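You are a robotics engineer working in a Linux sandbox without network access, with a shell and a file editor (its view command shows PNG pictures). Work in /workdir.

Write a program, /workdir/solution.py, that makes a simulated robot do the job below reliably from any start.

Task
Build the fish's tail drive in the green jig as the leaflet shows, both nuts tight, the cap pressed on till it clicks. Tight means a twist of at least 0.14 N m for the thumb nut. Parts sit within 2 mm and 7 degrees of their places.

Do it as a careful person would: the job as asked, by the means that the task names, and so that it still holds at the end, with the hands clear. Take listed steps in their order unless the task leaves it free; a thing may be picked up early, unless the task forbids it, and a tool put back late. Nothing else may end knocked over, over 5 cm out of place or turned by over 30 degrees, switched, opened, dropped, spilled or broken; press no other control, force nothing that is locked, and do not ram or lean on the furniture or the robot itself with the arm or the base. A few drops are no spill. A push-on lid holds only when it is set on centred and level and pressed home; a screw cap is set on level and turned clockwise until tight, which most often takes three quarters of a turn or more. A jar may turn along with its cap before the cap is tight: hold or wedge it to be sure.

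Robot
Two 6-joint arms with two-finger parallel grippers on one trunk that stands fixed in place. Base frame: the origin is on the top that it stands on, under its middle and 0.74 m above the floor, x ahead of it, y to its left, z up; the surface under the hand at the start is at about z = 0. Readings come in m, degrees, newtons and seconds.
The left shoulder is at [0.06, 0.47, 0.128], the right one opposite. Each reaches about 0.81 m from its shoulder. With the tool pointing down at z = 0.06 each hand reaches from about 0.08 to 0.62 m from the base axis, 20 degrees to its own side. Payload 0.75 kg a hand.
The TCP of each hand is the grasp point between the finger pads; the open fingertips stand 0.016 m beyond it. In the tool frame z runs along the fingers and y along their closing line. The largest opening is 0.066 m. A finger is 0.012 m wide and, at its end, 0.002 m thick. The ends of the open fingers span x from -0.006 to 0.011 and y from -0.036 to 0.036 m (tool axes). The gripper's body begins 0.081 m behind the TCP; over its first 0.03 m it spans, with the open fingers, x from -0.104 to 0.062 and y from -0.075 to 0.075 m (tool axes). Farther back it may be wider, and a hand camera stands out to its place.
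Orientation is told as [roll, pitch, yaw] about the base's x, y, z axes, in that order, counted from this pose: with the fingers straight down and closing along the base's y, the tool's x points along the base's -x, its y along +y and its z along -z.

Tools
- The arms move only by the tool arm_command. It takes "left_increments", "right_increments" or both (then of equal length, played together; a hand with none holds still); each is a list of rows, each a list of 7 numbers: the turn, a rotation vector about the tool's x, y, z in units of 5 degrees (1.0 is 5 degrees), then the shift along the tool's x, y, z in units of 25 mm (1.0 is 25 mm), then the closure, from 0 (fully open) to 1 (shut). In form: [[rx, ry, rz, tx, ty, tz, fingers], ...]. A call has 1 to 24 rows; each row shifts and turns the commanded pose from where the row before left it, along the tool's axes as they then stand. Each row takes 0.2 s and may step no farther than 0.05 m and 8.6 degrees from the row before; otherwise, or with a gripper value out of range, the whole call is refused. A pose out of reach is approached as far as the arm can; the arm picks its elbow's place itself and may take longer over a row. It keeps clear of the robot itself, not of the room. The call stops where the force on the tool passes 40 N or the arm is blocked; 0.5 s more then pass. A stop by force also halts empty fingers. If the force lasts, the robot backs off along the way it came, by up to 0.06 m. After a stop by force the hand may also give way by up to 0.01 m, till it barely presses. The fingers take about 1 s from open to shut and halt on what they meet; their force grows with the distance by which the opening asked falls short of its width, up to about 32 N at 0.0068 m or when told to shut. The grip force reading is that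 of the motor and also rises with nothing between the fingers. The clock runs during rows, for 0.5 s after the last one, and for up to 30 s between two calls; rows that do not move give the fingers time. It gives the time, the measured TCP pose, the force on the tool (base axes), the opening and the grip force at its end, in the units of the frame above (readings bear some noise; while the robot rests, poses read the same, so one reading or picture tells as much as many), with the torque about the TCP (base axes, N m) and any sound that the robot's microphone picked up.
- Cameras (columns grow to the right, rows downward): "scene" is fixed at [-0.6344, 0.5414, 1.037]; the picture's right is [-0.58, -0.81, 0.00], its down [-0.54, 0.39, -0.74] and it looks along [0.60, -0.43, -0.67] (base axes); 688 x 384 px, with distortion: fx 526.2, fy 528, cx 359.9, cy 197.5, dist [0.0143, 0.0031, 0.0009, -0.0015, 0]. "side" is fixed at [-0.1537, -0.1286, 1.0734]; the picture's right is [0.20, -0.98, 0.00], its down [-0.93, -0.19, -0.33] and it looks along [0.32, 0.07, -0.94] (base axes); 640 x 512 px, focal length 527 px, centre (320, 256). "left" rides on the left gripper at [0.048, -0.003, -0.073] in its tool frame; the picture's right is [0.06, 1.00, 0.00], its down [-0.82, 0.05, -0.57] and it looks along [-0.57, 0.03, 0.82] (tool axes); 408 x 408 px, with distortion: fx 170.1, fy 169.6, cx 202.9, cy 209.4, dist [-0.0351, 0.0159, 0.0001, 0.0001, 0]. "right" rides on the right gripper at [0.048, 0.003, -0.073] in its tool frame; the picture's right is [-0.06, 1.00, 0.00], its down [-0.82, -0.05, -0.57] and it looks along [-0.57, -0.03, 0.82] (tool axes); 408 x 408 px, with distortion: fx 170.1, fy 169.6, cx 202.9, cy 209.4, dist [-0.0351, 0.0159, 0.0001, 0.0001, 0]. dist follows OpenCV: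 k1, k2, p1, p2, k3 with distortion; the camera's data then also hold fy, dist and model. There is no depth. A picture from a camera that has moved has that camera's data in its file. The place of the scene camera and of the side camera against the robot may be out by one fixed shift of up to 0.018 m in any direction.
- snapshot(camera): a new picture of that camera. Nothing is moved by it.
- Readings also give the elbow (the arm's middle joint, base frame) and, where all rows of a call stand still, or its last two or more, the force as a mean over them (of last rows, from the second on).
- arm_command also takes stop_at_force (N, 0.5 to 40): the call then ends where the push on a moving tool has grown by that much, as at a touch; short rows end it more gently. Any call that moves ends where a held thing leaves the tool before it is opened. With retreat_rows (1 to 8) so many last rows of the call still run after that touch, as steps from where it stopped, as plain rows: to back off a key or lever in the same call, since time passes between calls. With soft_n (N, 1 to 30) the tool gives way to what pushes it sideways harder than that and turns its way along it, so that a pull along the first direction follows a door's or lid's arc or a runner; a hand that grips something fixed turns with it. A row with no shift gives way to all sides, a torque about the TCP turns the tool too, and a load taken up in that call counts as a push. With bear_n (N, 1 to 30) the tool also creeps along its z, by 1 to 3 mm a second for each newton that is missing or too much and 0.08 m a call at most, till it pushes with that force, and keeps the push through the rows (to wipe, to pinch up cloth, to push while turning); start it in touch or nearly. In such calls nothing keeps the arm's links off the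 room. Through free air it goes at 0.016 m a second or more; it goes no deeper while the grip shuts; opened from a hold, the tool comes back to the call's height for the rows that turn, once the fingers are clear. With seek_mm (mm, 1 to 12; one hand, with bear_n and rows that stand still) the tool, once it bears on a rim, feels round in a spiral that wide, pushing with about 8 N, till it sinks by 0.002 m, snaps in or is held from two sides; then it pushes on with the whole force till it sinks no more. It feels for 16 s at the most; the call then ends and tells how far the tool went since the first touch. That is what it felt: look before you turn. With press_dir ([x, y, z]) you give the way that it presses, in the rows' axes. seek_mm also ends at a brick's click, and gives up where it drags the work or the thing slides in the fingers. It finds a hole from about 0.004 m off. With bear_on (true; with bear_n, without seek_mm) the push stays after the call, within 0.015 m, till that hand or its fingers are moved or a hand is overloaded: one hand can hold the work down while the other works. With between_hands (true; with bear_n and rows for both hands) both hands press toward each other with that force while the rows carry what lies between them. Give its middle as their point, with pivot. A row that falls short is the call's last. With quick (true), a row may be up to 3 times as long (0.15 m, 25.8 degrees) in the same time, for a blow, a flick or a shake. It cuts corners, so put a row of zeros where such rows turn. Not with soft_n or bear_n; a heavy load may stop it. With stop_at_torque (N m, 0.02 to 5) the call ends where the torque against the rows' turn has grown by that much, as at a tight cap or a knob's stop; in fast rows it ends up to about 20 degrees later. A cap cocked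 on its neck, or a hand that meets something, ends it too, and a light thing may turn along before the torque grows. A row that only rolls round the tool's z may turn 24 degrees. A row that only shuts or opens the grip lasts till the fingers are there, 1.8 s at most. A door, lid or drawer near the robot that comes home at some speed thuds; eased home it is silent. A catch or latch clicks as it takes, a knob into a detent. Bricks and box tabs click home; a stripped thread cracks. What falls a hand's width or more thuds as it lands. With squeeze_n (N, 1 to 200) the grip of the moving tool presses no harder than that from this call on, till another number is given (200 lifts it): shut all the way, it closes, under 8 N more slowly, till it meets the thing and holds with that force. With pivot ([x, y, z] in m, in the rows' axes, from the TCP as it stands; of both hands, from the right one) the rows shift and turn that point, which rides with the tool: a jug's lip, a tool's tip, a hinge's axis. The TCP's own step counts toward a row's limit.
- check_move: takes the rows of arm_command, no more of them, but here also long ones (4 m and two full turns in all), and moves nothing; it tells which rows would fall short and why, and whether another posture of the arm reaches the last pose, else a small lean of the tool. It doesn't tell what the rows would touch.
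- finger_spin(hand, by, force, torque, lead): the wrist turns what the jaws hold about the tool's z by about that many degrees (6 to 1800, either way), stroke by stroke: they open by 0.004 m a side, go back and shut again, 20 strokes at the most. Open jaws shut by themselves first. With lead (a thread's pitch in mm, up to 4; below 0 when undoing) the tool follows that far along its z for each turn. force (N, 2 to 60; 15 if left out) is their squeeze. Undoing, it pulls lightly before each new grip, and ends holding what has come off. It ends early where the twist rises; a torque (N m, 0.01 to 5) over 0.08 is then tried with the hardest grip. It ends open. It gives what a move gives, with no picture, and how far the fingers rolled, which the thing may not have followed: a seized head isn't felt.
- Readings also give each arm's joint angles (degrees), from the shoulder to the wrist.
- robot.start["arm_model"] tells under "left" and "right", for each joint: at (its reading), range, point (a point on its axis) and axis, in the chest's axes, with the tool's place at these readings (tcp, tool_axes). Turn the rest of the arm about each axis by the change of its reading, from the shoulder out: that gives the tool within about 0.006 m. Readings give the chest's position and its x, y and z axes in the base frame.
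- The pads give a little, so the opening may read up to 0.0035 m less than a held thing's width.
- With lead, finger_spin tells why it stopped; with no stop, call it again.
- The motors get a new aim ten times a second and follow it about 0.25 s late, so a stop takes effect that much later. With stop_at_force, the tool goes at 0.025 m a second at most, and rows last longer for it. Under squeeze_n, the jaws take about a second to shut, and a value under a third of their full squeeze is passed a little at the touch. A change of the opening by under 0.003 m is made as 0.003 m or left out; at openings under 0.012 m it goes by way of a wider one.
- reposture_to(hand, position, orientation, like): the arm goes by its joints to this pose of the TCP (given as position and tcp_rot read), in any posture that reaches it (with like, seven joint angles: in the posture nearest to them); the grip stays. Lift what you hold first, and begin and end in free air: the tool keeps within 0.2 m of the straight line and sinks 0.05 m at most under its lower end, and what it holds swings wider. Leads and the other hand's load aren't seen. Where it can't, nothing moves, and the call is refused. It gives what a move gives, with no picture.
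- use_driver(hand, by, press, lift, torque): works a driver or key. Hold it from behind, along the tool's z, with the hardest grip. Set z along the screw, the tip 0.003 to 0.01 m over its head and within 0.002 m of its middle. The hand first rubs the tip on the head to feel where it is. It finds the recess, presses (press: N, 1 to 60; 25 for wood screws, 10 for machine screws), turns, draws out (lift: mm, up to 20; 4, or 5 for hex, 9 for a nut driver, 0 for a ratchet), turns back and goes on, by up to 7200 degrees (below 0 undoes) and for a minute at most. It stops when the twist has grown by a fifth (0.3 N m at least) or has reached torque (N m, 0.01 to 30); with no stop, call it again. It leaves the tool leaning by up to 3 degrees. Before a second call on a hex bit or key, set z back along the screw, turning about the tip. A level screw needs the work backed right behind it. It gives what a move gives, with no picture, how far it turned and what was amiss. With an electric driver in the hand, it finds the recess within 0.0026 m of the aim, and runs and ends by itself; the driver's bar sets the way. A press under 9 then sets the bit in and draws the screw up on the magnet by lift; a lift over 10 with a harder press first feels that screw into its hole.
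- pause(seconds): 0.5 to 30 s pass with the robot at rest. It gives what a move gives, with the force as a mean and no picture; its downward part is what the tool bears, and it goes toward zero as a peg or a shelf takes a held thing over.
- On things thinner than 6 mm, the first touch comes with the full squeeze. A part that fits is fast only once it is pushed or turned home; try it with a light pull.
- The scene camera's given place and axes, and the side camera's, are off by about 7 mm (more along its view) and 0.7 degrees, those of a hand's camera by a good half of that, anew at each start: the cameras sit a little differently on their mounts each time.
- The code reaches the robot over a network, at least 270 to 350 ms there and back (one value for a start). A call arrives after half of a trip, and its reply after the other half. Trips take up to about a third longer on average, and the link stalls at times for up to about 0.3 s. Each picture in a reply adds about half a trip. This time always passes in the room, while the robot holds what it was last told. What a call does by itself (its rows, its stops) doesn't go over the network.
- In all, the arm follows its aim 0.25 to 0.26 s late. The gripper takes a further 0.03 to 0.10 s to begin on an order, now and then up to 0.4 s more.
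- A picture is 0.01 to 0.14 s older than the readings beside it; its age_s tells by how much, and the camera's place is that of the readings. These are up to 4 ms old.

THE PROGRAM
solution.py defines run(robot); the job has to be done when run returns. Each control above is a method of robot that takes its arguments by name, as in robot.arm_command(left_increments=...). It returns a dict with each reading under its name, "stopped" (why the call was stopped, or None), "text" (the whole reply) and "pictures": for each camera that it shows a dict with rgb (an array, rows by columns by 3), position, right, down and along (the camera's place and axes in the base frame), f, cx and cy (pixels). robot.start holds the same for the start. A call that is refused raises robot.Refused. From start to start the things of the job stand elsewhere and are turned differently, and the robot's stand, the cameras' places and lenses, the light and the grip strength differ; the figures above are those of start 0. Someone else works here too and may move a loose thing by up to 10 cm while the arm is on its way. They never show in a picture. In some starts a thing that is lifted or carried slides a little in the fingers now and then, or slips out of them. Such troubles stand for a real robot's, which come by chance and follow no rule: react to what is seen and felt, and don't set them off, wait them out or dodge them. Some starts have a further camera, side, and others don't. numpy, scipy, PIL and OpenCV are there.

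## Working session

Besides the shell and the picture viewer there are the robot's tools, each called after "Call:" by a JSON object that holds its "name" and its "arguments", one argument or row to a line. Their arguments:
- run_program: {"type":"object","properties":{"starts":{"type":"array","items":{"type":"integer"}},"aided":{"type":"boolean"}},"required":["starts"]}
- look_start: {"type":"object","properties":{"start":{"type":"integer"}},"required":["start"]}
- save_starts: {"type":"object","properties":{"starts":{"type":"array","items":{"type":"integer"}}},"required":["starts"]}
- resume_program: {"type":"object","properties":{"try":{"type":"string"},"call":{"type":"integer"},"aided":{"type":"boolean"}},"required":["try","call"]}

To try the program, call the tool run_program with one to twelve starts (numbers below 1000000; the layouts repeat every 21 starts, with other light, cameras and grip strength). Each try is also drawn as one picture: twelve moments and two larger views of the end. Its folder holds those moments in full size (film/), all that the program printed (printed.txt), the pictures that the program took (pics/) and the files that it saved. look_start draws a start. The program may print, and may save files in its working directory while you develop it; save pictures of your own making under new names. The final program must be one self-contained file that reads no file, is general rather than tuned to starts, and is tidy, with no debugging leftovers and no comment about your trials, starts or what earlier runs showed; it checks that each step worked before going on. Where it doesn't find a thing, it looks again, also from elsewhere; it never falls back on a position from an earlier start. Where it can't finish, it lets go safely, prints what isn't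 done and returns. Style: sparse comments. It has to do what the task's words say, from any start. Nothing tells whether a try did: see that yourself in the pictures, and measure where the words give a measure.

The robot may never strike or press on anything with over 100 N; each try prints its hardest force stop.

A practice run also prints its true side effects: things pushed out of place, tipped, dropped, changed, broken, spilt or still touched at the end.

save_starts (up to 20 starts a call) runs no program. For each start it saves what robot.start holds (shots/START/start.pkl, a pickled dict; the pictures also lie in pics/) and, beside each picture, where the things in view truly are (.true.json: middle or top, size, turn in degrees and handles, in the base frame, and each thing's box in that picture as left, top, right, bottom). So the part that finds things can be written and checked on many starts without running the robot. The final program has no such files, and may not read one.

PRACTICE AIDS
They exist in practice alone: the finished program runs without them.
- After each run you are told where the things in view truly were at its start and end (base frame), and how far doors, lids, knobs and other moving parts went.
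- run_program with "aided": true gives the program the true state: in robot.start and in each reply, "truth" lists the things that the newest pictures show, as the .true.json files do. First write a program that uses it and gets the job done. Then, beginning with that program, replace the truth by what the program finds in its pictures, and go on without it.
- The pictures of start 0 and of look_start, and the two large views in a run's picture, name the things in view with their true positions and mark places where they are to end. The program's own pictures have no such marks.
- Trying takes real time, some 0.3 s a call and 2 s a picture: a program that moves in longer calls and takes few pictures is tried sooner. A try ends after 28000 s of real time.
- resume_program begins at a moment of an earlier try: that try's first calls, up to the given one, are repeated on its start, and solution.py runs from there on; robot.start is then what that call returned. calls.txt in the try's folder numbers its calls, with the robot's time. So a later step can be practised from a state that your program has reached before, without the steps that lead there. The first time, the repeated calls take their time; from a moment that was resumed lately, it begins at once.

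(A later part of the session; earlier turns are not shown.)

```bash
cd /workdir; cat src/a_geom.py src/g_arm.py src/h_sight.py
```

```text
"""Builds the fish's tail drive in the green jig.

Every part is located by fitting a rendered model to pictures of the hand cameras. The same
fits calibrate the arms, and tell after each step whether the part has gone home.
"""
import contextlib
import copy

import cv2
import numpy as np
from scipy import sparse
from scipy.linalg import block_diag
from scipy.spatial import KDTree
from scipy.spatial.transform import Rotation

MM = 0.001
DEG = np.pi / 180
DOWN = np.diag([-1.0, 1.0, -1.0])
UP = np.array([0.0, 0.0, 1.0])


# ---------------------------------------------------------------- geometry

def turn(v):
    return cv2.Rodrigues(np.asarray(v, float))[0]


def turn_vector(R):
    return Rotation.from_matrix(R).as_rotvec()


def spin(angle):
    return turn([0, 0, angle])


def pose(R=None, p=(0, 0, 0)):
    T = np.eye(4)
    if R is not None:
        T[:3, :3] = R
    T[:3, 3] = p
    return T


def shift(x=0.0, y=0.0, z=0.0):
    return pose(None, (x, y, z))


def flat(x, y, z, yaw):
    return pose(spin(yaw), (x, y, z))


def inv(T):
    return pose(T[:3, :3].T, -T[:3, :3].T @ T[:3, 3])


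def twist(v):
    return pose(turn(v[3:6]), v[:3])


def untwist(T):
    return np.r_[T[:3, 3], turn_vector(T[:3, :3])]


def apply(T, points):
    return np.asarray(points, float) @ T[:3, :3].T + T[:3, 3]


def yaw_of(T):
    return np.arctan2(T[1, 0] - T[0, 1], T[0, 0] + T[1, 1])


def tilt_of(T):
    return np.arccos(np.clip(T[2, 2], -1, 1))


def wrap(angle, period=2 * np.pi):
    return (angle + period / 2) % period - period / 2


def norm(v):
    return float(np.linalg.norm(v))


def jacobian(function, x, step=1e-6):
    base = function(x)
    return base, np.stack([(function(x + step * e) - base) / step for e in np.eye(len(x))], -1)


# ---------------------------------------------------------------- arms

OPEN = 66 * MM
TIP = 15.8 * MM
# Spread of an arm's errors: joint offsets, joint sag for each N m, and the tool's pose on the wrist.
ARM_ERRORS = np.r_[np.array([1.5, 1.5, 1.5, 3, 3, 3, 0.001, 0.1, 0.2, 0.7, 0.7, 0.001]) * DEG,
                   np.array([0.5, 0.4, 1.0]) * MM, np.full(3, 0.2 * DEG)]


class Trouble(Exception):
    """A step did not work out."""


class Arm:
    """Tracks the pose an arm was told to hold, and the pose at which its tool truly is."""

    def __init__(self, rig, hand):
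        self.rig, self.hand = rig, hand
        start = rig.robot.start
        self.chain = Chain(start['arm_model'][hand], start['chest position'])
        self.errors = np.zeros(18)
        self.take(start)
        self.mount, self.blur, self.table = inv(self.read) @ View(start['pictures'][hand]).given, 0.8, None
        self.closure, self.load, self.tours = 1 - min(self.gap / OPEN, 1), None, 0
        self.lose_aim()

    def take(self, reply):
        angles = Rotation.from_euler('xyz', reply[self.hand + '_tcp_rot'], degrees=True)
        self.read = pose(angles.as_matrix() @ DOWN, reply[self.hand + '_position'])
        q = np.array(reply[self.hand + '_joint angles'])[JOINTS] * DEG
        exact = self.chain.refine(self.read, q)
        self.q = exact if exact is not None and np.abs(exact - q).max() < DEG else q
        self.gap = reply[self.hand + '_finger_gap']
        self.force = np.array(reply[self.hand + '_ft_force'])
        self.twist = reply[self.hand + '_moment'][2]

    def true(self, q, errors=None):
        errors = self.errors if errors is None else errors
        return self.chain.tool(q + errors[:6] + errors[6:12] * self.chain.torques(q)) @ twist(errors[12:])

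    @property
    def tool(self):
        return self.true(self.q)

    def joints(self, goal, near=None):
        """The readings at which the tool truly has that pose, or None."""
        goal = goal @ inv(twist(self.errors[12:]))
        q = self.chain.solve(goal) if near is None else self.chain.refine(goal, near + self.errors[:6])
        if q is None:
            return None
        q = q - self.errors[:6] - self.errors[6:12] * self.chain.torques(q)
        return q if self.chain.allows(q) else None

    def lag(self, q, direction):
        """How far each joint's aim leads its reading when it moves that way, or is best left at rest (0)."""
        load = self.chain.torques(q)[1]
        middle = np.array([0, -0.12 - 0.125 * load, -0.45, 0, 0, 0]) * DEG
        width = np.array([0.14, 0.15 + 0.08 * abs(load), 0.42, 0.18, 0.22, 0.25]) * DEG
        return middle + direction * width

    def lose_aim(self):
        measured = 'now the measured one' in (self.rig.reply.get('stopped') or '')
        self.aim_q = self.q + self.lag(self.q, 0) * (not measured)
        self.aim, self.synced = self.chain.tool(self.aim_q), False

    def sync(self):
        """Makes the aim known again; for free air only."""
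        if not self.synced:
            self.aim_q = self.q + self.lag(self.q, 0)
            self.aim = self.chain.tool(self.aim_q)
            angles = Rotation.from_matrix(self.aim[:3, :3] @ DOWN).as_euler('xyz', degrees=True)
            self.rig.call('reposture_to', hand=self.hand, position=self.aim[:3, 3].tolist(),
                          orientation=angles.tolist(), like=np.insert(self.q / DEG, 2, 0).tolist())
            self.synced = True

    def rows(self, aims):
        rows, last = [], self.aim
        for q in aims:
            T = self.chain.tool(q)
            step = untwist(inv(last) @ T)
            rows.append([*(step[3:] / (5 * DEG)).tolist(), *(step[:3] / 0.025).tolist(), float(self.closure)])
            last = T
        return rows

    def send(self, aims, **options):
        """One row for each set of joint aims."""
        for first in range(0, len(aims), 24):
            batch = aims[first:first + 24]
            reply = self.rig.call('arm_command', **{self.hand + '_increments': self.rows(batch)}, **options)
            fault = reply['stopped'] or next((key for key in reply if 'out of reach' in key), None)
            if fault:
                self.lose_aim()
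                raise Trouble(f'the {self.hand} arm stopped: {fault}')
            self.aim_q, self.aim = batch[-1], self.chain.tool(batch[-1])

    def paced(self, aims, speed):
        """Rows along joint aims that start and end gently."""
        aims = np.array([self.aim_q, *aims])
        aims = np.concatenate([np.linspace(a, b, int(np.abs(b - a).max() / (4 * DEG)) + 2)[:-1]
                               for a, b in zip(aims, aims[1:])] + [aims[-1:]])
        tools = [self.chain.tool(q) for q in aims]
        steps = [untwist(inv(a) @ b) for a, b in zip(tools, tools[1:])]
        times = np.cumsum([0] + [max(norm(s[:3]) / (0.2 * speed), norm(s[3:]) / (7.5 * DEG), 1e-9) for s in steps])
        count = int(np.ceil(times[-1])) + (2 if times[-1] > 1 else 0)
        paces = np.minimum(np.minimum(np.arange(count) + 1, count - np.arange(count)) * 0.36, 1)
        at = np.cumsum(paces) / paces.sum() * times[-1]
        return list(np.stack([np.interp(at, times, column) for column in aims.T], 1))

    def follow(self, path, speed=0.15, free=True):
        """Moves through joint readings, leading each joint by its play, and comes to rest."""
        aims, last = [], self.q
        for q in path:
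            aims.append(q + self.lag(q, np.clip((q - last) / (0.1 * DEG), -1, 1)))
            last = q
        first = self.q + self.lag(self.q, np.clip((path[0] - self.q) / (0.3 * DEG), -1, 1))
        self.send([first] + self.paced([first] + aims, speed) + [aims[-1], last + self.lag(last, 0)])
        # The aim wanders a little with every call; in free air the readings tell where to.
        drift = self.read[:3, 3] - self.chain.tool(last)[:3, 3]
        if free and norm(drift) < 4 * MM:
            q = self.chain.refine(shift(*drift / 2) @ self.aim, self.aim_q)
            if q is not None:
                self.aim_q, self.aim = q, self.chain.tool(q)

    def through(self, goals, speed=0.06, free=True):
        """Moves in straight lines through the poses."""
        here, q, path = self.tool, self.q, []
        for goal in goals:
            step = np.r_[goal[:3, 3] - here[:3, 3], turn_vector(goal[:3, :3] @ here[:3, :3].T)]
            count = int(max(norm(step[:3]) / 0.015, norm(step[3:]) / (5 * DEG))) + 1
            for part in np.arange(1, count + 1) / count:
                q = self.joints(pose(turn(step[3:] * part) @ here[:3, :3], here[:3, 3] + step[:3] * part), q)
                if q is None:
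                    raise Trouble(f'out of the {self.hand} arm\'s reach')
                path.append(q)
            here = goal
        self.follow(path, speed, free)

    def straight(self, goal, speed=0.06, free=True):
        self.through([goal], speed, free)

    def dither(self, goals):
        """Goes to each of some nearby poses in turn."""
        aims, last = [], self.q
        for goal in goals:
            q = self.joints(goal, last)
            if q is None:
                raise Trouble(f'out of the {self.hand} arm\'s reach')
            aims += [q + self.lag(q, np.clip((q - last) / (0.1 * DEG), -1, 1))] * 2
            last = q
        self.send(aims + [last + self.lag(last, 0)])

    @property
    def rolled(self):
        return self.chain.clockwise * self.aim_q[5]

    def roll(self, angle, step, **options):
        """Turns the wrist alone, clockwise; tells whether it got there."""
        count = int(np.ceil(abs(angle) / step))
        rows = [[0, 0, float(angle / count / (5 * DEG)), 0, 0, 0, self.closure]] * count
        if self.rig.call('arm_command', **{self.hand + '_increments': rows}, **options)['stopped']:
            self.lose_aim()
            return False
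        self.aim_q = self.aim_q + [0, 0, 0, 0, 0, self.chain.clockwise * angle]
        self.aim = self.chain.tool(self.aim_q)
        return True

    def feel(self, **options):
        """Leaves it to the robot to press straight down."""
        way = (-self.read[2, :3]).tolist()
        self.rig.call('arm_command', **{self.hand + '_increments': [[0] * 6 + [self.closure]] * 3}, press_dir=way, **options)
        self.lose_aim()

    def reaches(self, goal):
        """Whether the robot will let the tool go straight there."""
        q = self.joints(goal, self.q)
        return q is not None and 'short' not in self.rig.ask('check_move', **{self.hand + '_increments': self.rows([q])})['text']

    def miss(self, goal, point=(0, 0, TIP)):
        """The shift of a point of the tool, and the turn, that are still to go."""
        here = self.tool
        return np.r_[apply(goal, point) - apply(here, point), turn_vector(goal[:3, :3] @ here[:3, :3].T)]

    def set_gap(self, gap, **options):
        self.closure = float(np.clip(1 - gap / OPEN, 0, 1))
        self.send([self.aim_q] * 2, **options)


class Rig:
    """The robot's two arms."""

    def __init__(self, robot):
        self.robot, self.reply, self.heard = robot, robot.start, ''
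        self.arms = [Arm(self, hand) for hand in ('left', 'right')]

    def ask(self, control, **arguments):
        try:
            return getattr(self.robot, control)(**arguments)
        except self.robot.Refused as refusal:
            raise Trouble(f'{control} was refused: {refusal}') from None

    def call(self, control, **arguments):
        self.reply = self.ask(control, **arguments)
        for arm in self.arms:
            arm.take(self.reply)
        self.heard += str(self.reply.get('heard') or '')
        return self.reply

    @property
    def clicked(self):
        return 'snap' in self.heard or 'click' in self.heard

    def other(self, arm):
        return self.arms[arm is self.arms[0]]


# ---------------------------------------------------------------- sight

def doubt(across, height, tilt, yaw):
    return np.array([across * MM, across * MM, height * MM, tilt * DEG, tilt * DEG, yaw * DEG])


class Body:
    """Meshes that move as one. Its pose is in the base frame, in the body that it sits on, or in the hand.

    One picture tells depth badly, so a fit may also take it for nearer or farther than it is, by about `depth`.
    """

    def __init__(self, members, pose, sigma=None, held=False, on=None, depth=1.2 * MM):
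        self.members = members if isinstance(members, list) else [(members, np.eye(4))]
        self.pose, self.sigma, self.held, self.on, self.depth = pose, sigma, held, on, depth


def look(arm):
    view = View(arm.rig.ask('snapshot', camera=arm.hand)['pictures'][arm.hand])
    view.arm, view.q, view.gap = arm, arm.q, arm.gap
    return register(view)


def register(view):
    """Gives the view what is known by now of its arm and camera."""
    arm = view.arm
    view.tool = arm.true(view.q)
    view.pose, view.blur = view.tool @ arm.mount, arm.blur
    if arm.table is not getattr(view, 'table', None):
        view.table, view.maps = arm.table, {}
    quads = np.concatenate([apply(T, mesh.faces) for mesh, T in zip(FINGERS, finger_poses(arm.mount, view.gap))])
    index, _ = raster(view, quads, (0, 0, view.w, view.h), 1)
    view.free = cv2.erode((index == 0).astype(np.float32), np.ones((5, 5), np.uint8))
    return view


def finger_poses(mount, gap):
    return [inv(mount) @ shift(y=side * gap / 2) for side in (1, -1)]


class FingerShot(Shot):
    """The fingers, as seen by a camera that sits a little off its given place."""

    def __init__(self, view):
        super().__init__(view, FINGERS, 2, (0, 130, view.w, 270))

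    def mount(self, x):
        return shift(*x[:3]) @ self.view.arm.mount @ pose(turn(x[3:]))

    def poses(self, x):
        return finger_poses(self.mount(x), self.view.gap)


def calibrate_camera(arm, views):
    """Finds how the camera sits, and how sharp it is, from the fingers in its pictures."""
    def likeness(x):
        return np.mean([match.share(0) + match.share(1) for match in (shot.match(x) for shot in shots)])

    shots, sigma = [FingerShot(view) for view in views], doubt(3, 5, 0.35, 0.35)
    x = max((fit([shot], sigma, None, (16, 11, 7, 4, 2))[0] for shot in shots), key=likeness)
    x = fit(shots, sigma, x, (2, 1))[0]
    scores = {}
    for blur in (0.5, 0.75, 1.0, 1.3, 1.7):
        for view in views:
            view.blur = blur
        scores[blur] = likeness(x)
    arm.mount, arm.blur = shots[0].mount(x), max(scores, key=scores.get)


class Sighting(Shot):
    """Fits bodies, and the tool's own small error, to a view. Only the first `framed` bodies set the window."""

    def __init__(self, view, bodies, framed=1, tool=doubt(0.7, 0.7, 0.2, 0.2), coarse=(), scales=(2, 1), start=None):
        self.bodies, self.firsts = bodies, np.cumsum([0] + [len(body.members) for body in bodies])
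        super().__init__(view, [mesh for body in bodies for mesh, _ in body.members] + FINGERS, self.firsts[framed])
        loose = [body for body in bodies if body.sigma is not None]
        self.slots = [7 + 7 * loose.index(body) if body in loose else None for body in bodies]
        spreads = [tool, [1.5 * MM]] + [s for body in loose for s in (body.sigma, [body.depth])]
        self.prior = block_diag(*(s if np.ndim(s) == 2 else np.diag(np.square(s)) for s in spreads))
        self.x, self.H = np.zeros(len(self.prior)), None
        if start is not None:
            self.x[7:13] = untwist(inv(bodies[0].pose) @ start)
        if coarse:
            self.view = painted(view, self.meshes[:self.framed])
            self.refine(coarse)
            self.view = view
        self.refine(scales)

    def refine(self, scales):
        self.x, self.H = fit([self], self.prior, self.x, scales)

    def placed(self, k, x=None):
        x = self.x if x is None else x
        body, slot = self.bodies[k], self.slots[k]
        T = body.pose @ twist(x[slot:slot + 6]) if slot else body.pose.copy()
        return self.placed(self.bodies.index(body.on), x) @ T if body.on else T

    def poses(self, x):
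        mount = self.view.arm.mount
        eyes = inv(self.view.tool @ twist(x[:6]) @ mount), inv(mount)
        frames = [eyes[body.held] @ self.placed(k, x) for k, body in enumerate(self.bodies)]
        for T, slot in zip(frames, self.slots):
            if slot:
                T[:3, 3] *= 1 + x[slot + 6] / norm(T[:3, 3])
        return [T @ local for T, body in zip(frames, self.bodies) for _, local in body.members] \
            + finger_poses(mount, self.view.gap + x[6])

    def seen(self, k=0):
        """The body's pose as this arm would have it from here."""
        return self.view.tool @ inv(self.view.tool @ twist(self.x[:6])) @ self.placed(k)

    def share(self, k=0):
        return self.last.share(self.firsts[k]) if self.last else 0.0

    def tool_weight(self):
        """Whitens the error of the tool's pose as the picture alone tells it."""
        H = self.H + block_diag(np.zeros((6, 6)), np.linalg.inv(self.prior[6:, 6:]))
        H = H[:6, :6] - H[:6, 6:] @ np.linalg.solve(H[6:, 6:], H[6:, :6])
        spread = np.linalg.inv(H / 4 + np.diag(doubt(50, 50, 10, 10) ** -2.0)) + np.diag(doubt(0.2, 0.2, 0.06, 0.06) ** 2)
        return np.linalg.inv(np.linalg.cholesky(spread))


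def coarse_scales(view, body):
    mesh = body.members[0][0]
    where = (view.tool @ body.pose if body.held else body.pose)[:3, 3]
    size = norm(mesh.high - mesh.low) * view.f / norm(view.pose[:3, 3] - where)
    return sorted({int(np.clip(size / parts, 2, 12)) for parts in (18, 36)}, reverse=True)


class Calibration:
    """The arms' errors and the jig's pose, from all sightings of the jig."""

    def __init__(self, arms, jig):
        self.arms, self.first, self.jig = arms, jig, jig
        self.x, self.records = np.zeros(3 + 18 * len(arms)), {}
        self.sigma = np.r_[0.05, 0.05, 0.3, np.tile(ARM_ERRORS, len(arms))]
        self.spread = np.diag(self.sigma ** 2)

    def add(self, sighting, jig):
        """Takes a sighting in which the jig was held fixed at that pose."""
        view = sighting.view
        self.records[view.arm.hand, view.q.tobytes()] = \
            view.arm, view.q, inv(jig) @ view.tool @ twist(sighting.x[:6]), sighting.tool_weight()

    def slots(self, arm):
        return np.r_[:3, 3 + 18 * self.arms.index(arm) + np.arange(18)]

    def in_jig(self, arm, q, x):
        return inv(self.first @ flat(x[0], x[1], 0, x[2])) @ arm.true(q, x[3:])

    def solve(self, rounds=3):
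        for _ in range(rounds):
            H, g = np.diag(self.sigma ** -2.0), -self.x / self.sigma ** 2
            for arm, q, T, weight in self.records.values():
                slots = self.slots(arm)
                r, J = jacobian(lambda x: weight @ untwist(inv(T) @ self.in_jig(arm, q, x)), self.x[slots])
                trust = 1 / (1 + r @ r / 12)
                H[np.ix_(slots, slots)] += trust * J.T @ J
                g[slots] -= trust * J.T @ r
            self.spread = np.linalg.inv(H)
            self.x = self.x + self.spread @ g
        self.jig = self.first @ flat(self.x[0], self.x[1], 0, self.x[2])
        for arm in self.arms:
            arm.errors = self.x[self.slots(arm)[3:]]

    def tool_doubt(self, arm, q):
        """How far the tool may be from where it is reckoned, against the jig."""
        slots = self.slots(arm)
        T = self.in_jig(arm, q, self.x[slots])
        J = jacobian(lambda x: untwist(inv(T) @ self.in_jig(arm, q, x)), self.x[slots])[1]
        return np.hypot(np.sqrt(np.diag(J @ self.spread[np.ix_(slots, slots)] @ J.T)), doubt(0.4, 0.4, 0.15, 0.15))


def blobs(view, paint, height):
    """Outlines on a level at that height of the patches of one paint."""
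    mask = (paint_map(view, paint) * view.free > 0.5).astype(np.uint8)
    count, labels = cv2.connectedComponents(cv2.morphologyEx(mask, cv2.MORPH_CLOSE, np.ones((3, 3), np.uint8)))
    v, u = np.nonzero(labels)
    rays = np.c_[(u - view.cx) / view.f, (v - view.cy) / view.f, np.ones(len(u))] @ view.pose[:3, :3].T
    fall = -rays[:, 2] / np.linalg.norm(rays, axis=1)
    depth = (view.pose[2, 3] - height) / np.maximum(-rays[:, 2], 1e-3)
    spots, areas = view.pose[:2, 3] + rays[:, :2] * depth[:, None], (depth / view.f) ** 2 / np.maximum(-rays[:, 2], 1e-3)
    order = np.argsort(labels[v, u], kind='stable')
    for k in np.split(order, np.flatnonzero(np.diff(labels[v, u][order])) + 1):
        if len(k) >= 4 and fall[k].mean() > 0.5:
            yield spots[k], areas[k].sum()


def visible(view, body):
    """The part of a body that lies in the picture and is not hidden by the fingers."""
    local = apply(inv(view.pose) @ body.pose, body.members[0][0].cloud)
    u, v = view.project(local).round().clip(-1, 9999).astype(int).T
    inside = (local[:, 2] > 0.02) & (u >= 0) & (v >= 0) & (u < view.w) & (v < view.h)
    return view.free[v[inside], u[inside]].sum() / len(local)
```

```bash
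cd /workdir; cat src/i_space.py src/j_survey.py src/k_find.py
```

```text
# ---------------------------------------------------------------- free space

FLOOR = 0.068
# Rails, hand camera, rear bracket and wrist, as corners in the tool frame.
HAND = [(-32, -77, -112, 32, 77, -79), (25, -15, -100, 63, 15, -62), (-106, -28, -170, -20, 28, -92),
        (-35, -35, -230, 35, 35, -110)]
FINGER = [(-4.5, 0, 8, 10, 5, 16), (-8, 0, -2, 12, 9.5, 8), (-13, 0, -16, 15, 16, -2), (-21, 0, -38, 19, 26, -16),
          (-26, 4, -84, 28, 26, -38)]


def box_distance(points, low, high):
    outside = np.maximum(np.maximum(low[:, None] - points, points - high[:, None]), 0)
    return np.sqrt((outside ** 2).sum(2).min()) if len(points) else 1.0


def line_distance(points, a, b):
    along = np.clip((points - a) @ (b - a) / ((b - a) @ (b - a)), 0, 1)
    return np.sqrt(((points - a - along[:, None] * (b - a)) ** 2).sum(1).min())


class Space:
    """Clearance of one arm, with its jaws at some gap and what they hold, from a cloud of obstacles."""

    def __init__(self, arm, clouds, gap, load=None):
        self.arm, self.load = arm, load
        other = arm.rig.other(arm)
        T, _, joints = other.chain.links(other.q)
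        limbs = [np.linspace(a, b, 12) for a, b in zip(joints[1:], [*joints[2:], T[:3, 3]])]
        self.limbs = np.concatenate(limbs)
        self.points = np.concatenate(clouds)
        off_base = np.linalg.norm(self.points[:, :2] - arm.chain.base[:2], axis=1) > 0.08
        self.tall = self.points[(self.points[:, 2] > 0.08) & off_base]
        fingers = np.array(FINGER) * MM + np.array([0, 1, 0, 0, 1, 0]) * gap / 2
        boxes = np.concatenate([np.array(HAND) * MM, fingers, fingers[:, [0, 4, 2, 3, 1, 5]] * [1, -1, 1, 1, -1, 1]])
        self.low, self.high = boxes[:, :3], boxes[:, 3:]

    def alone(self):
        """The same with empty jaws, once the other arm is out of the way."""
        self.limbs, self.load = self.limbs[:1], None
        return self

    def clearance(self, q):
        T, _, joints = self.arm.chain.links(q + self.arm.errors[:6])
        local = apply(inv(T), self.points)
        near = local[(np.abs(local[:, :2]) < 0.16).all(1) & (local[:, 2] < 0.06)]
        gaps = [box_distance(near, self.low, self.high),
                box_distance(apply(inv(T), self.limbs), self.low, self.high) - 0.11,
                line_distance(self.tall, joints[1], joints[2]) - 0.055,
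                line_distance(self.tall, joints[2], joints[4]) - 0.035]
        if self.load:
            mesh, grip = self.load
            gaps.append(box_distance(apply(inv(grip), local), mesh.low[None], mesh.high[None]))
        return min(gaps)

    def lowest(self, T):
        ends = [apply(T, [[0, 0.04, TIP], [0, -0.04, TIP]])]
        if self.load:
            ends.append(apply(T @ self.load[1], self.load[0].points))
        return np.concatenate(ends)[:, 2].min()

    def passable(self, q0, q1, margin, floor):
        count = int(np.abs((q1 - q0) * [0.5, 0.5, 0.4, 0.2, 0.2, 0.12]).sum() / 0.015) + 1
        parts = (np.arange(count) + 1) / count
        return all(self.clearance(q) > margin and self.lowest(self.arm.true(q)) > floor
                   for q in (q0 + (q1 - q0) * part for part in parts[np.argsort(parts * 7.3 % 1)]))

    def route(self, q0, q1, margin=0.02):
        """Joint readings that lead from q0 to q1 round the obstacles, or None."""
        margin = min(margin, 0.85 * self.clearance(q0), 0.85 * self.clearance(q1))
        floor = min(FLOOR, *(self.lowest(self.arm.true(q)) for q in (q0, q1))) - 0.006
        if self.passable(q0, q1, margin, floor):
            return [q1]
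        weight = np.array([0.5, 0.4, 0.3, 0.2, 0.2, 0.06])
        random = np.random.default_rng(0)
        trees = [([q0], [-1]), ([q1], [-1])]
        for attempt in range(700):
            q = self.waypoint(q0, q1, random, min(1.0, 0.25 + attempt / 150))
            if q is None or self.clearance(q) < margin:
                continue
            joined = []
            for nodes, parents in trees:
                order = np.argsort([norm((q - node) * weight) for node in nodes])
                parent = next((k for k in order[:3] if self.passable(nodes[k], q, margin, floor)), None)
                if parent is not None:
                    nodes.append(q)
                    parents.append(parent)
                    joined.append(len(nodes) - 1)
            if len(joined) == 2:
                halves = []
                for (nodes, parents), k in zip(trees, joined):
                    halves.append([])
                    while k >= 0:
                        halves[-1].append(nodes[k])
                        k = parents[k]
                return self.shortened(halves[0][::-1] + halves[1][1:], margin, floor)
        return None

    def waypoint(self, q0, q1, random, stray):
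        part = random.choice([0.0, 1.0, random.random(), random.random()])
        q = q0 + (q1 - q0) * part
        q[5] += random.normal() * stray
        T = self.arm.true(q)
        place = T[:3, 3] + np.r_[random.normal(size=2) * 0.1 * stray, random.random() * 0.25 * stray ** 0.5]
        q = self.arm.joints(pointing_down(place, heading(T)), q)
        return q if q is not None and place[2] < 0.32 and q[2] > 0.2 and q[4] > 0.3 else None

    def shortened(self, path, margin, floor):
        kept = [0]
        while kept[-1] < len(path) - 1:
            kept.append(next(k for k in range(len(path) - 1, kept[-1], -1)
                             if k == kept[-1] + 1 or self.passable(path[kept[-1]], path[k], margin, floor)))
        return [path[k] for k in kept[1:]]

    def above(self, T):
        """That pose, lifted to the height for travel."""
        options = [shift(z=max(FLOOR - self.lowest(T), 0) + rise) @ T for rise in np.arange(0, 0.1, 0.01)]
        readings = [self.arm.joints(option) for option in options]
        gaps = np.array([-1 if q is None else min(self.clearance(q), 0.022) for q in readings])
        return options[np.argmax(gaps > gaps.max() - 0.002)]

    def rise(self):
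        arm = self.arm
        over = self.above(arm.tool)
        if over[2, 3] > arm.tool[2, 3] + 0.008:
            arm.straight(over)
        arm.sync()

    def go(self, goal, speed=0.15):
        """Up, across and down to a pose."""
        arm = self.arm
        over = self.above(goal)
        q1 = arm.joints(over)
        if q1 is None:
            raise Trouble(f'out of the {arm.hand} arm\'s reach')
        self.rise()
        path = self.route(arm.q, q1)
        if path is None:
            raise Trouble(f'no way for the {arm.hand} arm')
        for q in path:
            arm.follow([q], speed)
        if over[2, 3] > goal[2, 3] + MM:
            arm.straight(goal)


# ---------------------------------------------------------------- survey

# Places and headings, for the left arm, from which its half of the table is looked at.
STATIONS = [(0.22, 0.39, -90), (0.31, 0.30, -20), (0.22, 0.24, -90), (0.09, 0.22, -175), (0.20, 0.10, -110),
            (0.28, 0.12, 20)]
HIGH = 0.24


def kind(name):
    return name.split()[0]


class Table:
    """Knows where things are, and moves the arms among them."""

    def __init__(self, robot):
        self.rig = Rig(robot)
        self.arms = self.rig.arms
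        self.things = {'post': np.eye(4), **{f'foot {arm.hand}': shift(*arm.chain.base[:2]) for arm in self.arms}}
        self.views, self.calibration = [], None

    def side(self, arm):
        return np.sign(arm.chain.base[1])

    def space(self, arm, gap=None, without=()):
        clouds = [apply(T, MESH[kind(name)].cloud) for name, T in self.things.items()
                  if name not in without and not (arm.load and arm.load[0] == name)]
        load = arm.load and (MESH[kind(arm.load[0])], arm.load[1])
        return Space(arm, clouds, arm.gap if gap is None else gap, load)

    def park(self, arm):
        home = pointing_down(arm.chain.base + [0.2, 0, 0.13], 0)
        if norm(arm.tool[:3, 3] - home[:3, 3]) > 0.03:
            self.space(arm).go(home, 0.2)

    def use(self, arm):
        self.park(self.rig.other(arm))
        return arm

    def tour(self, arm):
        """Looks over the arm's half of the table, each time from other places."""
        stations, views = np.array(STATIONS), []
        for x, y, yaw in stations + (np.roll(stations, -1, 0) - stations) * (0.4 * arm.tours % 1):
            goal = pointing_down((x, self.side(arm) * y, HIGH), self.side(arm) * yaw * DEG)
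            q, space = arm.joints(goal), self.space(arm)
            if q is not None and space.clearance(q) > 0.015:
                space.go(goal, 0.2)
                views.append(look(arm))
        arm.tours += 1
        self.views += views
        return views

    def find_jig(self, view):
        mesh, best = MESH['jig'], None
        for spots, area in blobs(view, 'green', 0.01):
            if 0.005 < area < 0.025 and norm(spots.mean(0)) < 0.36:
                long = np.linalg.eigh(np.cov(spots.T))[1][:, 1]
                guess = flat(*spots.mean(0), 0, np.arctan2(long[1], long[0]))
                sighting = self.sight_jig(view, search(view, mesh, guess, 0.03, 60 * DEG)[0][1], doubt(15, 15, 3, 3))
                if sighting and (not best or sighting.share() > best.share()):
                    best = sighting
        return best

    def sight_jig(self, view, T, sigma):
        body = Body(MESH['jig'], T)
        if visible(view, body) < 0.45:
            return None
        sighting = Sighting(view, [body], tool=sigma, coarse=coarse_scales(view, body), scales=(3, 2, 1))
        return sighting if sighting.share() > 0.5 else None

    def calibrate_by(self, view):
        """Adds a view of the empty jig to the calibration."""
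        known = self.calibration
        sigma = known and known.tool_doubt(view.arm, view.q)
        if known and norm(sigma[3:]) < 1.5 * DEG:
            sighting = self.sight_jig(register(view), known.jig, 3 * sigma)
        else:
            sighting = self.find_jig(register(view))
        if sighting:
            jig = sighting.bodies[0].pose
            self.calibration = known = known or Calibration(self.arms, jig)
            known.add(sighting, jig @ flat(0, 0, 0, np.pi * (abs(wrap(yaw_of(jig) - yaw_of(known.jig))) > np.pi / 2)))
            known.solve()
            self.things['jig'] = known.jig
        return sighting

    def survey(self):
        for arm in self.arms:
            arm.sync()
            out = arm.tool[:2, 3] - arm.chain.base[:2]
            place = arm.chain.base[:2] + out * min(1, 0.45 / norm(out))
            self.space(arm).go(pointing_down((*place, HIGH), heading(arm.tool)))
        for arm in self.arms[::-1]:
            views = self.tour(self.use(arm))
            calibrate_camera(arm, views[:4])
            arm.table = table_tone([register(view) for view in views])
            for view in views[::-1]:
                self.calibrate_by(view)
        if not self.calibration:
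            raise Trouble('the jig is nowhere to be seen')

    def circle_jig(self, arm):
        """Close looks at the jig with the wrist turned many ways."""
        jig = self.things['jig'][:3, 3]
        toward = np.arctan2(*(jig - arm.chain.base)[1::-1])
        for angle, z in ((-140, 0.15), (-70, 0.11), (0, 0.14), (70, 0.11), (140, 0.15)):
            yaw = toward + angle * DEG
            goal = pointing_down(jig + spin(yaw) @ [0.01, 0, z], yaw)
            q, space = arm.joints(goal), self.space(arm)
            if q is not None and space.clearance(q) > 0.025:
                space.go(goal)
                self.views.append(look(arm))
                self.calibrate_by(self.views[-1])


# ---------------------------------------------------------------- finding things

CELL = 0.008
GRID = np.stack(np.meshgrid(np.arange(-0.45, 0.75, CELL), np.arange(-0.7, 0.7, CELL)), -1)
# Paint, height and area (mm) of its patch, the turn that leaves the part alike, and the least score; big ones first.
SIGNS = dict(chassis=('grey', 6, 8000, 360, 0.47), bridge=('grey', 16, 4000, 360, 0.42),
             arm=('white', 7, 1600, 180, 0.55), middle=('blue', 5, 800, 0, 0.42), crown=('white', 5, 620, 0, 0.58),
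             sector=('red', 8, 520, 360, 0.45), motor=('red', 9, 90, 360, 0.28), cap=('blue', 8, 210, 0, 0.5),
             nut=('brass', 10, 400, 0, 0.24))
SUPPORTS = dict(bridge='rest', fin='stand')
LOOSE = ['fin', 'chassis', 'bridge', 'arm', 'middle', 'crown', 'sector', 'motor', 'cap', 'nut 1', 'nut 2']


def printed_paper(view):
    light = tones(view.rgb)[..., 2]
    ink = smooth(np.abs(light - smooth(light, 2)) * view.free, 6)
    return paint_map(view, 'white') * np.minimum(ink / 0.025, 1)


def level_share(views, image_of, z):
    """For each cell of a level, the mean of what the views show there."""
    points = np.dstack([GRID, np.full(GRID.shape[:2], z)])
    found, seen = 0, 0.25
    for view in views:
        local = apply(inv(view.pose), points)
        lookup = np.where(local[..., 2:] > 0.03, view.project(local), -9).clip(-9, 9999).astype(np.float32)
        weight = np.minimum(1, 0.4 / np.linalg.norm(local, axis=2)) ** 3
        found += weight * cv2.remap(smooth(image_of(view), 1.5) * view.free, lookup, None, cv2.INTER_LINEAR)
        seen += weight * cv2.remap(view.free, lookup, None, cv2.INTER_LINEAR)
    return found / seen


def best_stand(layers):
    """Score and pose at which points, given as (map, points) for some levels, gather the most."""
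    best = (-9.0, None)
    for yaw in np.arange(0, np.pi, 3 * DEG):
        total = 0
        for image, points in layers:
            cells = np.round(points @ spin(yaw)[:2, :2].T / CELL).astype(int)
            n = np.abs(cells).max()
            kernel = np.zeros((2 * n + 1, 2 * n + 1), np.float32)
            np.add.at(kernel, (cells[:, 1] + n, cells[:, 0] + n), 1 / len(points))
            total = total + cv2.filter2D(image.astype(np.float32), -1, kernel, borderType=cv2.BORDER_CONSTANT)
        _, score, _, (u, v) = cv2.minMaxLoc(total)
        best = max(best, (score, flat(*GRID[v, u], 0, yaw)), key=lambda t: t[0])
    return best


def find_leaflet(views):
    def rows(y):
        return np.array([(x, k * y) for x in np.linspace(-0.2, 0.2, 21) for k in (-1, 1)])

    def bare(view):
        return paint_map(view, 'table')

    layers = [((level_share(views, printed_paper, z) - 2 * level_share(views, bare, z)) / 5, rows(0.096 - 0.362 * z))
              for z in (0.01, 0.05, 0.1, 0.16, 0.22)]
    return best_stand(layers + [(level_share(views, bare, 0), rows(0.106))])


def find_fin(views):
    layers = [(level_share(views, lambda view: paint_map(view, 'orange'), z + 0.012) / 6,
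               np.c_[np.linspace(-1, 1, 15) * (0.027 + 0.42 * z), np.zeros(15)]) for z in np.arange(0.04, 0.15, 0.02)]
    score, T = best_stand(layers)
    return score, shift(z=0.012) @ T


def masked(view, bodies):
    """The view without the places where these bodies, each a (mesh, pose), show."""
    quads = np.concatenate([apply(inv(view.pose) @ T, mesh.faces) for mesh, T in bodies])
    clear = (raster(view, quads, (0, 0, view.w, view.h), 1)[0] == 0).astype(np.float32)
    view = copy.copy(view)
    view.free = view.free * cv2.erode(clear, np.ones((3, 3), np.uint8))
    return view


def candidates(views, name):
    """Places on the table where that part seems to lie, as (score, pose), the likeliest first."""
    paint, height, usual, sweep, least = SIGNS[name]
    mesh, seeds = MESH[name], []
    size = norm(mesh.high[:2] - mesh.low[:2])
    for view in views:
        for spots, area in blobs(view, paint, height * MM):
            spot = spots.mean(0)
            if 0.25 < area / (usual * MM * MM) < 3.5 and -0.2 < spot[0] < 0.65 and abs(spot[1]) < 0.7:
                seeds.append((norm(np.r_[spot, 0] - view.pose[:3, 3]), spot, view))
    found = []
    for _, spot, view in sorted(seeds, key=lambda seed: seed[0]):
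        if all(norm(T[:2, 3] - spot) > 0.012 + size / 4 or score < least for score, T in found):
            guess = flat(*spot, 0.012 * (name in SUPPORTS), 0)
            score, T = search(view, mesh, guess, 0.008 + size / 3, sweep * DEG)[0]
            if score > 0.9 * least:
                found.append(confirm(views, name, T))
    return sorted((place for place in found if place[0] > least), key=lambda t: -t[0])


def confirm(views, name, T):
    """Mean score and pose of a part in the views that show that place best."""
    mesh, sweep = MESH[name], min(SIGNS[name][3], 24) * DEG
    weights = [max(visible(view, Body(mesh, T)) - 0.4, 0) * (0.3 / norm(view.pose[:3, 3] - T[:3, 3])) ** 3
               for view in views]
    votes = [(weights[k], *search(views[k], mesh, T, 0.012, sweep)[0])
             for k in np.argsort(weights)[::-1][:4] if weights[k] > 0.05]
    if not votes:
        return 0.0, T
    score = sum(weight * score for weight, score, _ in votes) / (sum(vote[0] for vote in votes) + 0.05)
    return score, max(votes, key=lambda vote: vote[0] * vote[1] ** 3)[2]


class Finder(Table):
    """Finds the leaflet and the parts."""

    def cleared(self, views, name):
        """The views without the other things that are known."""
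        bodies = [(MESH[kind(other)], T) for other, T in self.things.items() if other not in (name, SUPPORTS.get(name))]
        return [masked(register(view), bodies) for view in views]

    def find(self, name, views):
        views = self.cleared(views, name)
        if name == 'leaflet':
            found = [place for place in [find_leaflet(views)] if place[0] > 0.6]
        elif name == 'fin':
            found = [place for place in [find_fin(views)] if place[0] > 0.25]
        else:
            found = candidates(views, kind(name))
        twins = [T for other, T in self.things.items() if other != name and kind(other) == kind(name)]
        for _, T in found:
            if all(norm(T[:2, 3] - twin[:2, 3]) > 0.018 for twin in twins):
                self.note(name, T)
                return True
        return False

    def note(self, name, T):
        self.things[name] = T
        if name in SUPPORTS and T[2, 3] > 0.006:
            self.things[SUPPORTS[name]] = flat(*T[:2, 3], 0, yaw_of(T))

    def take_stock(self):
        self.survey()
        for name in ('leaflet', 'fin'):
            self.find(name, self.views)
        if 'leaflet' not in self.things:
            raise Trouble('the leaflet is nowhere to be seen')
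        for arm in self.arms:
            self.circle_jig(self.use(arm))
        for name in LOOSE:
            self.find(name, self.views)
```

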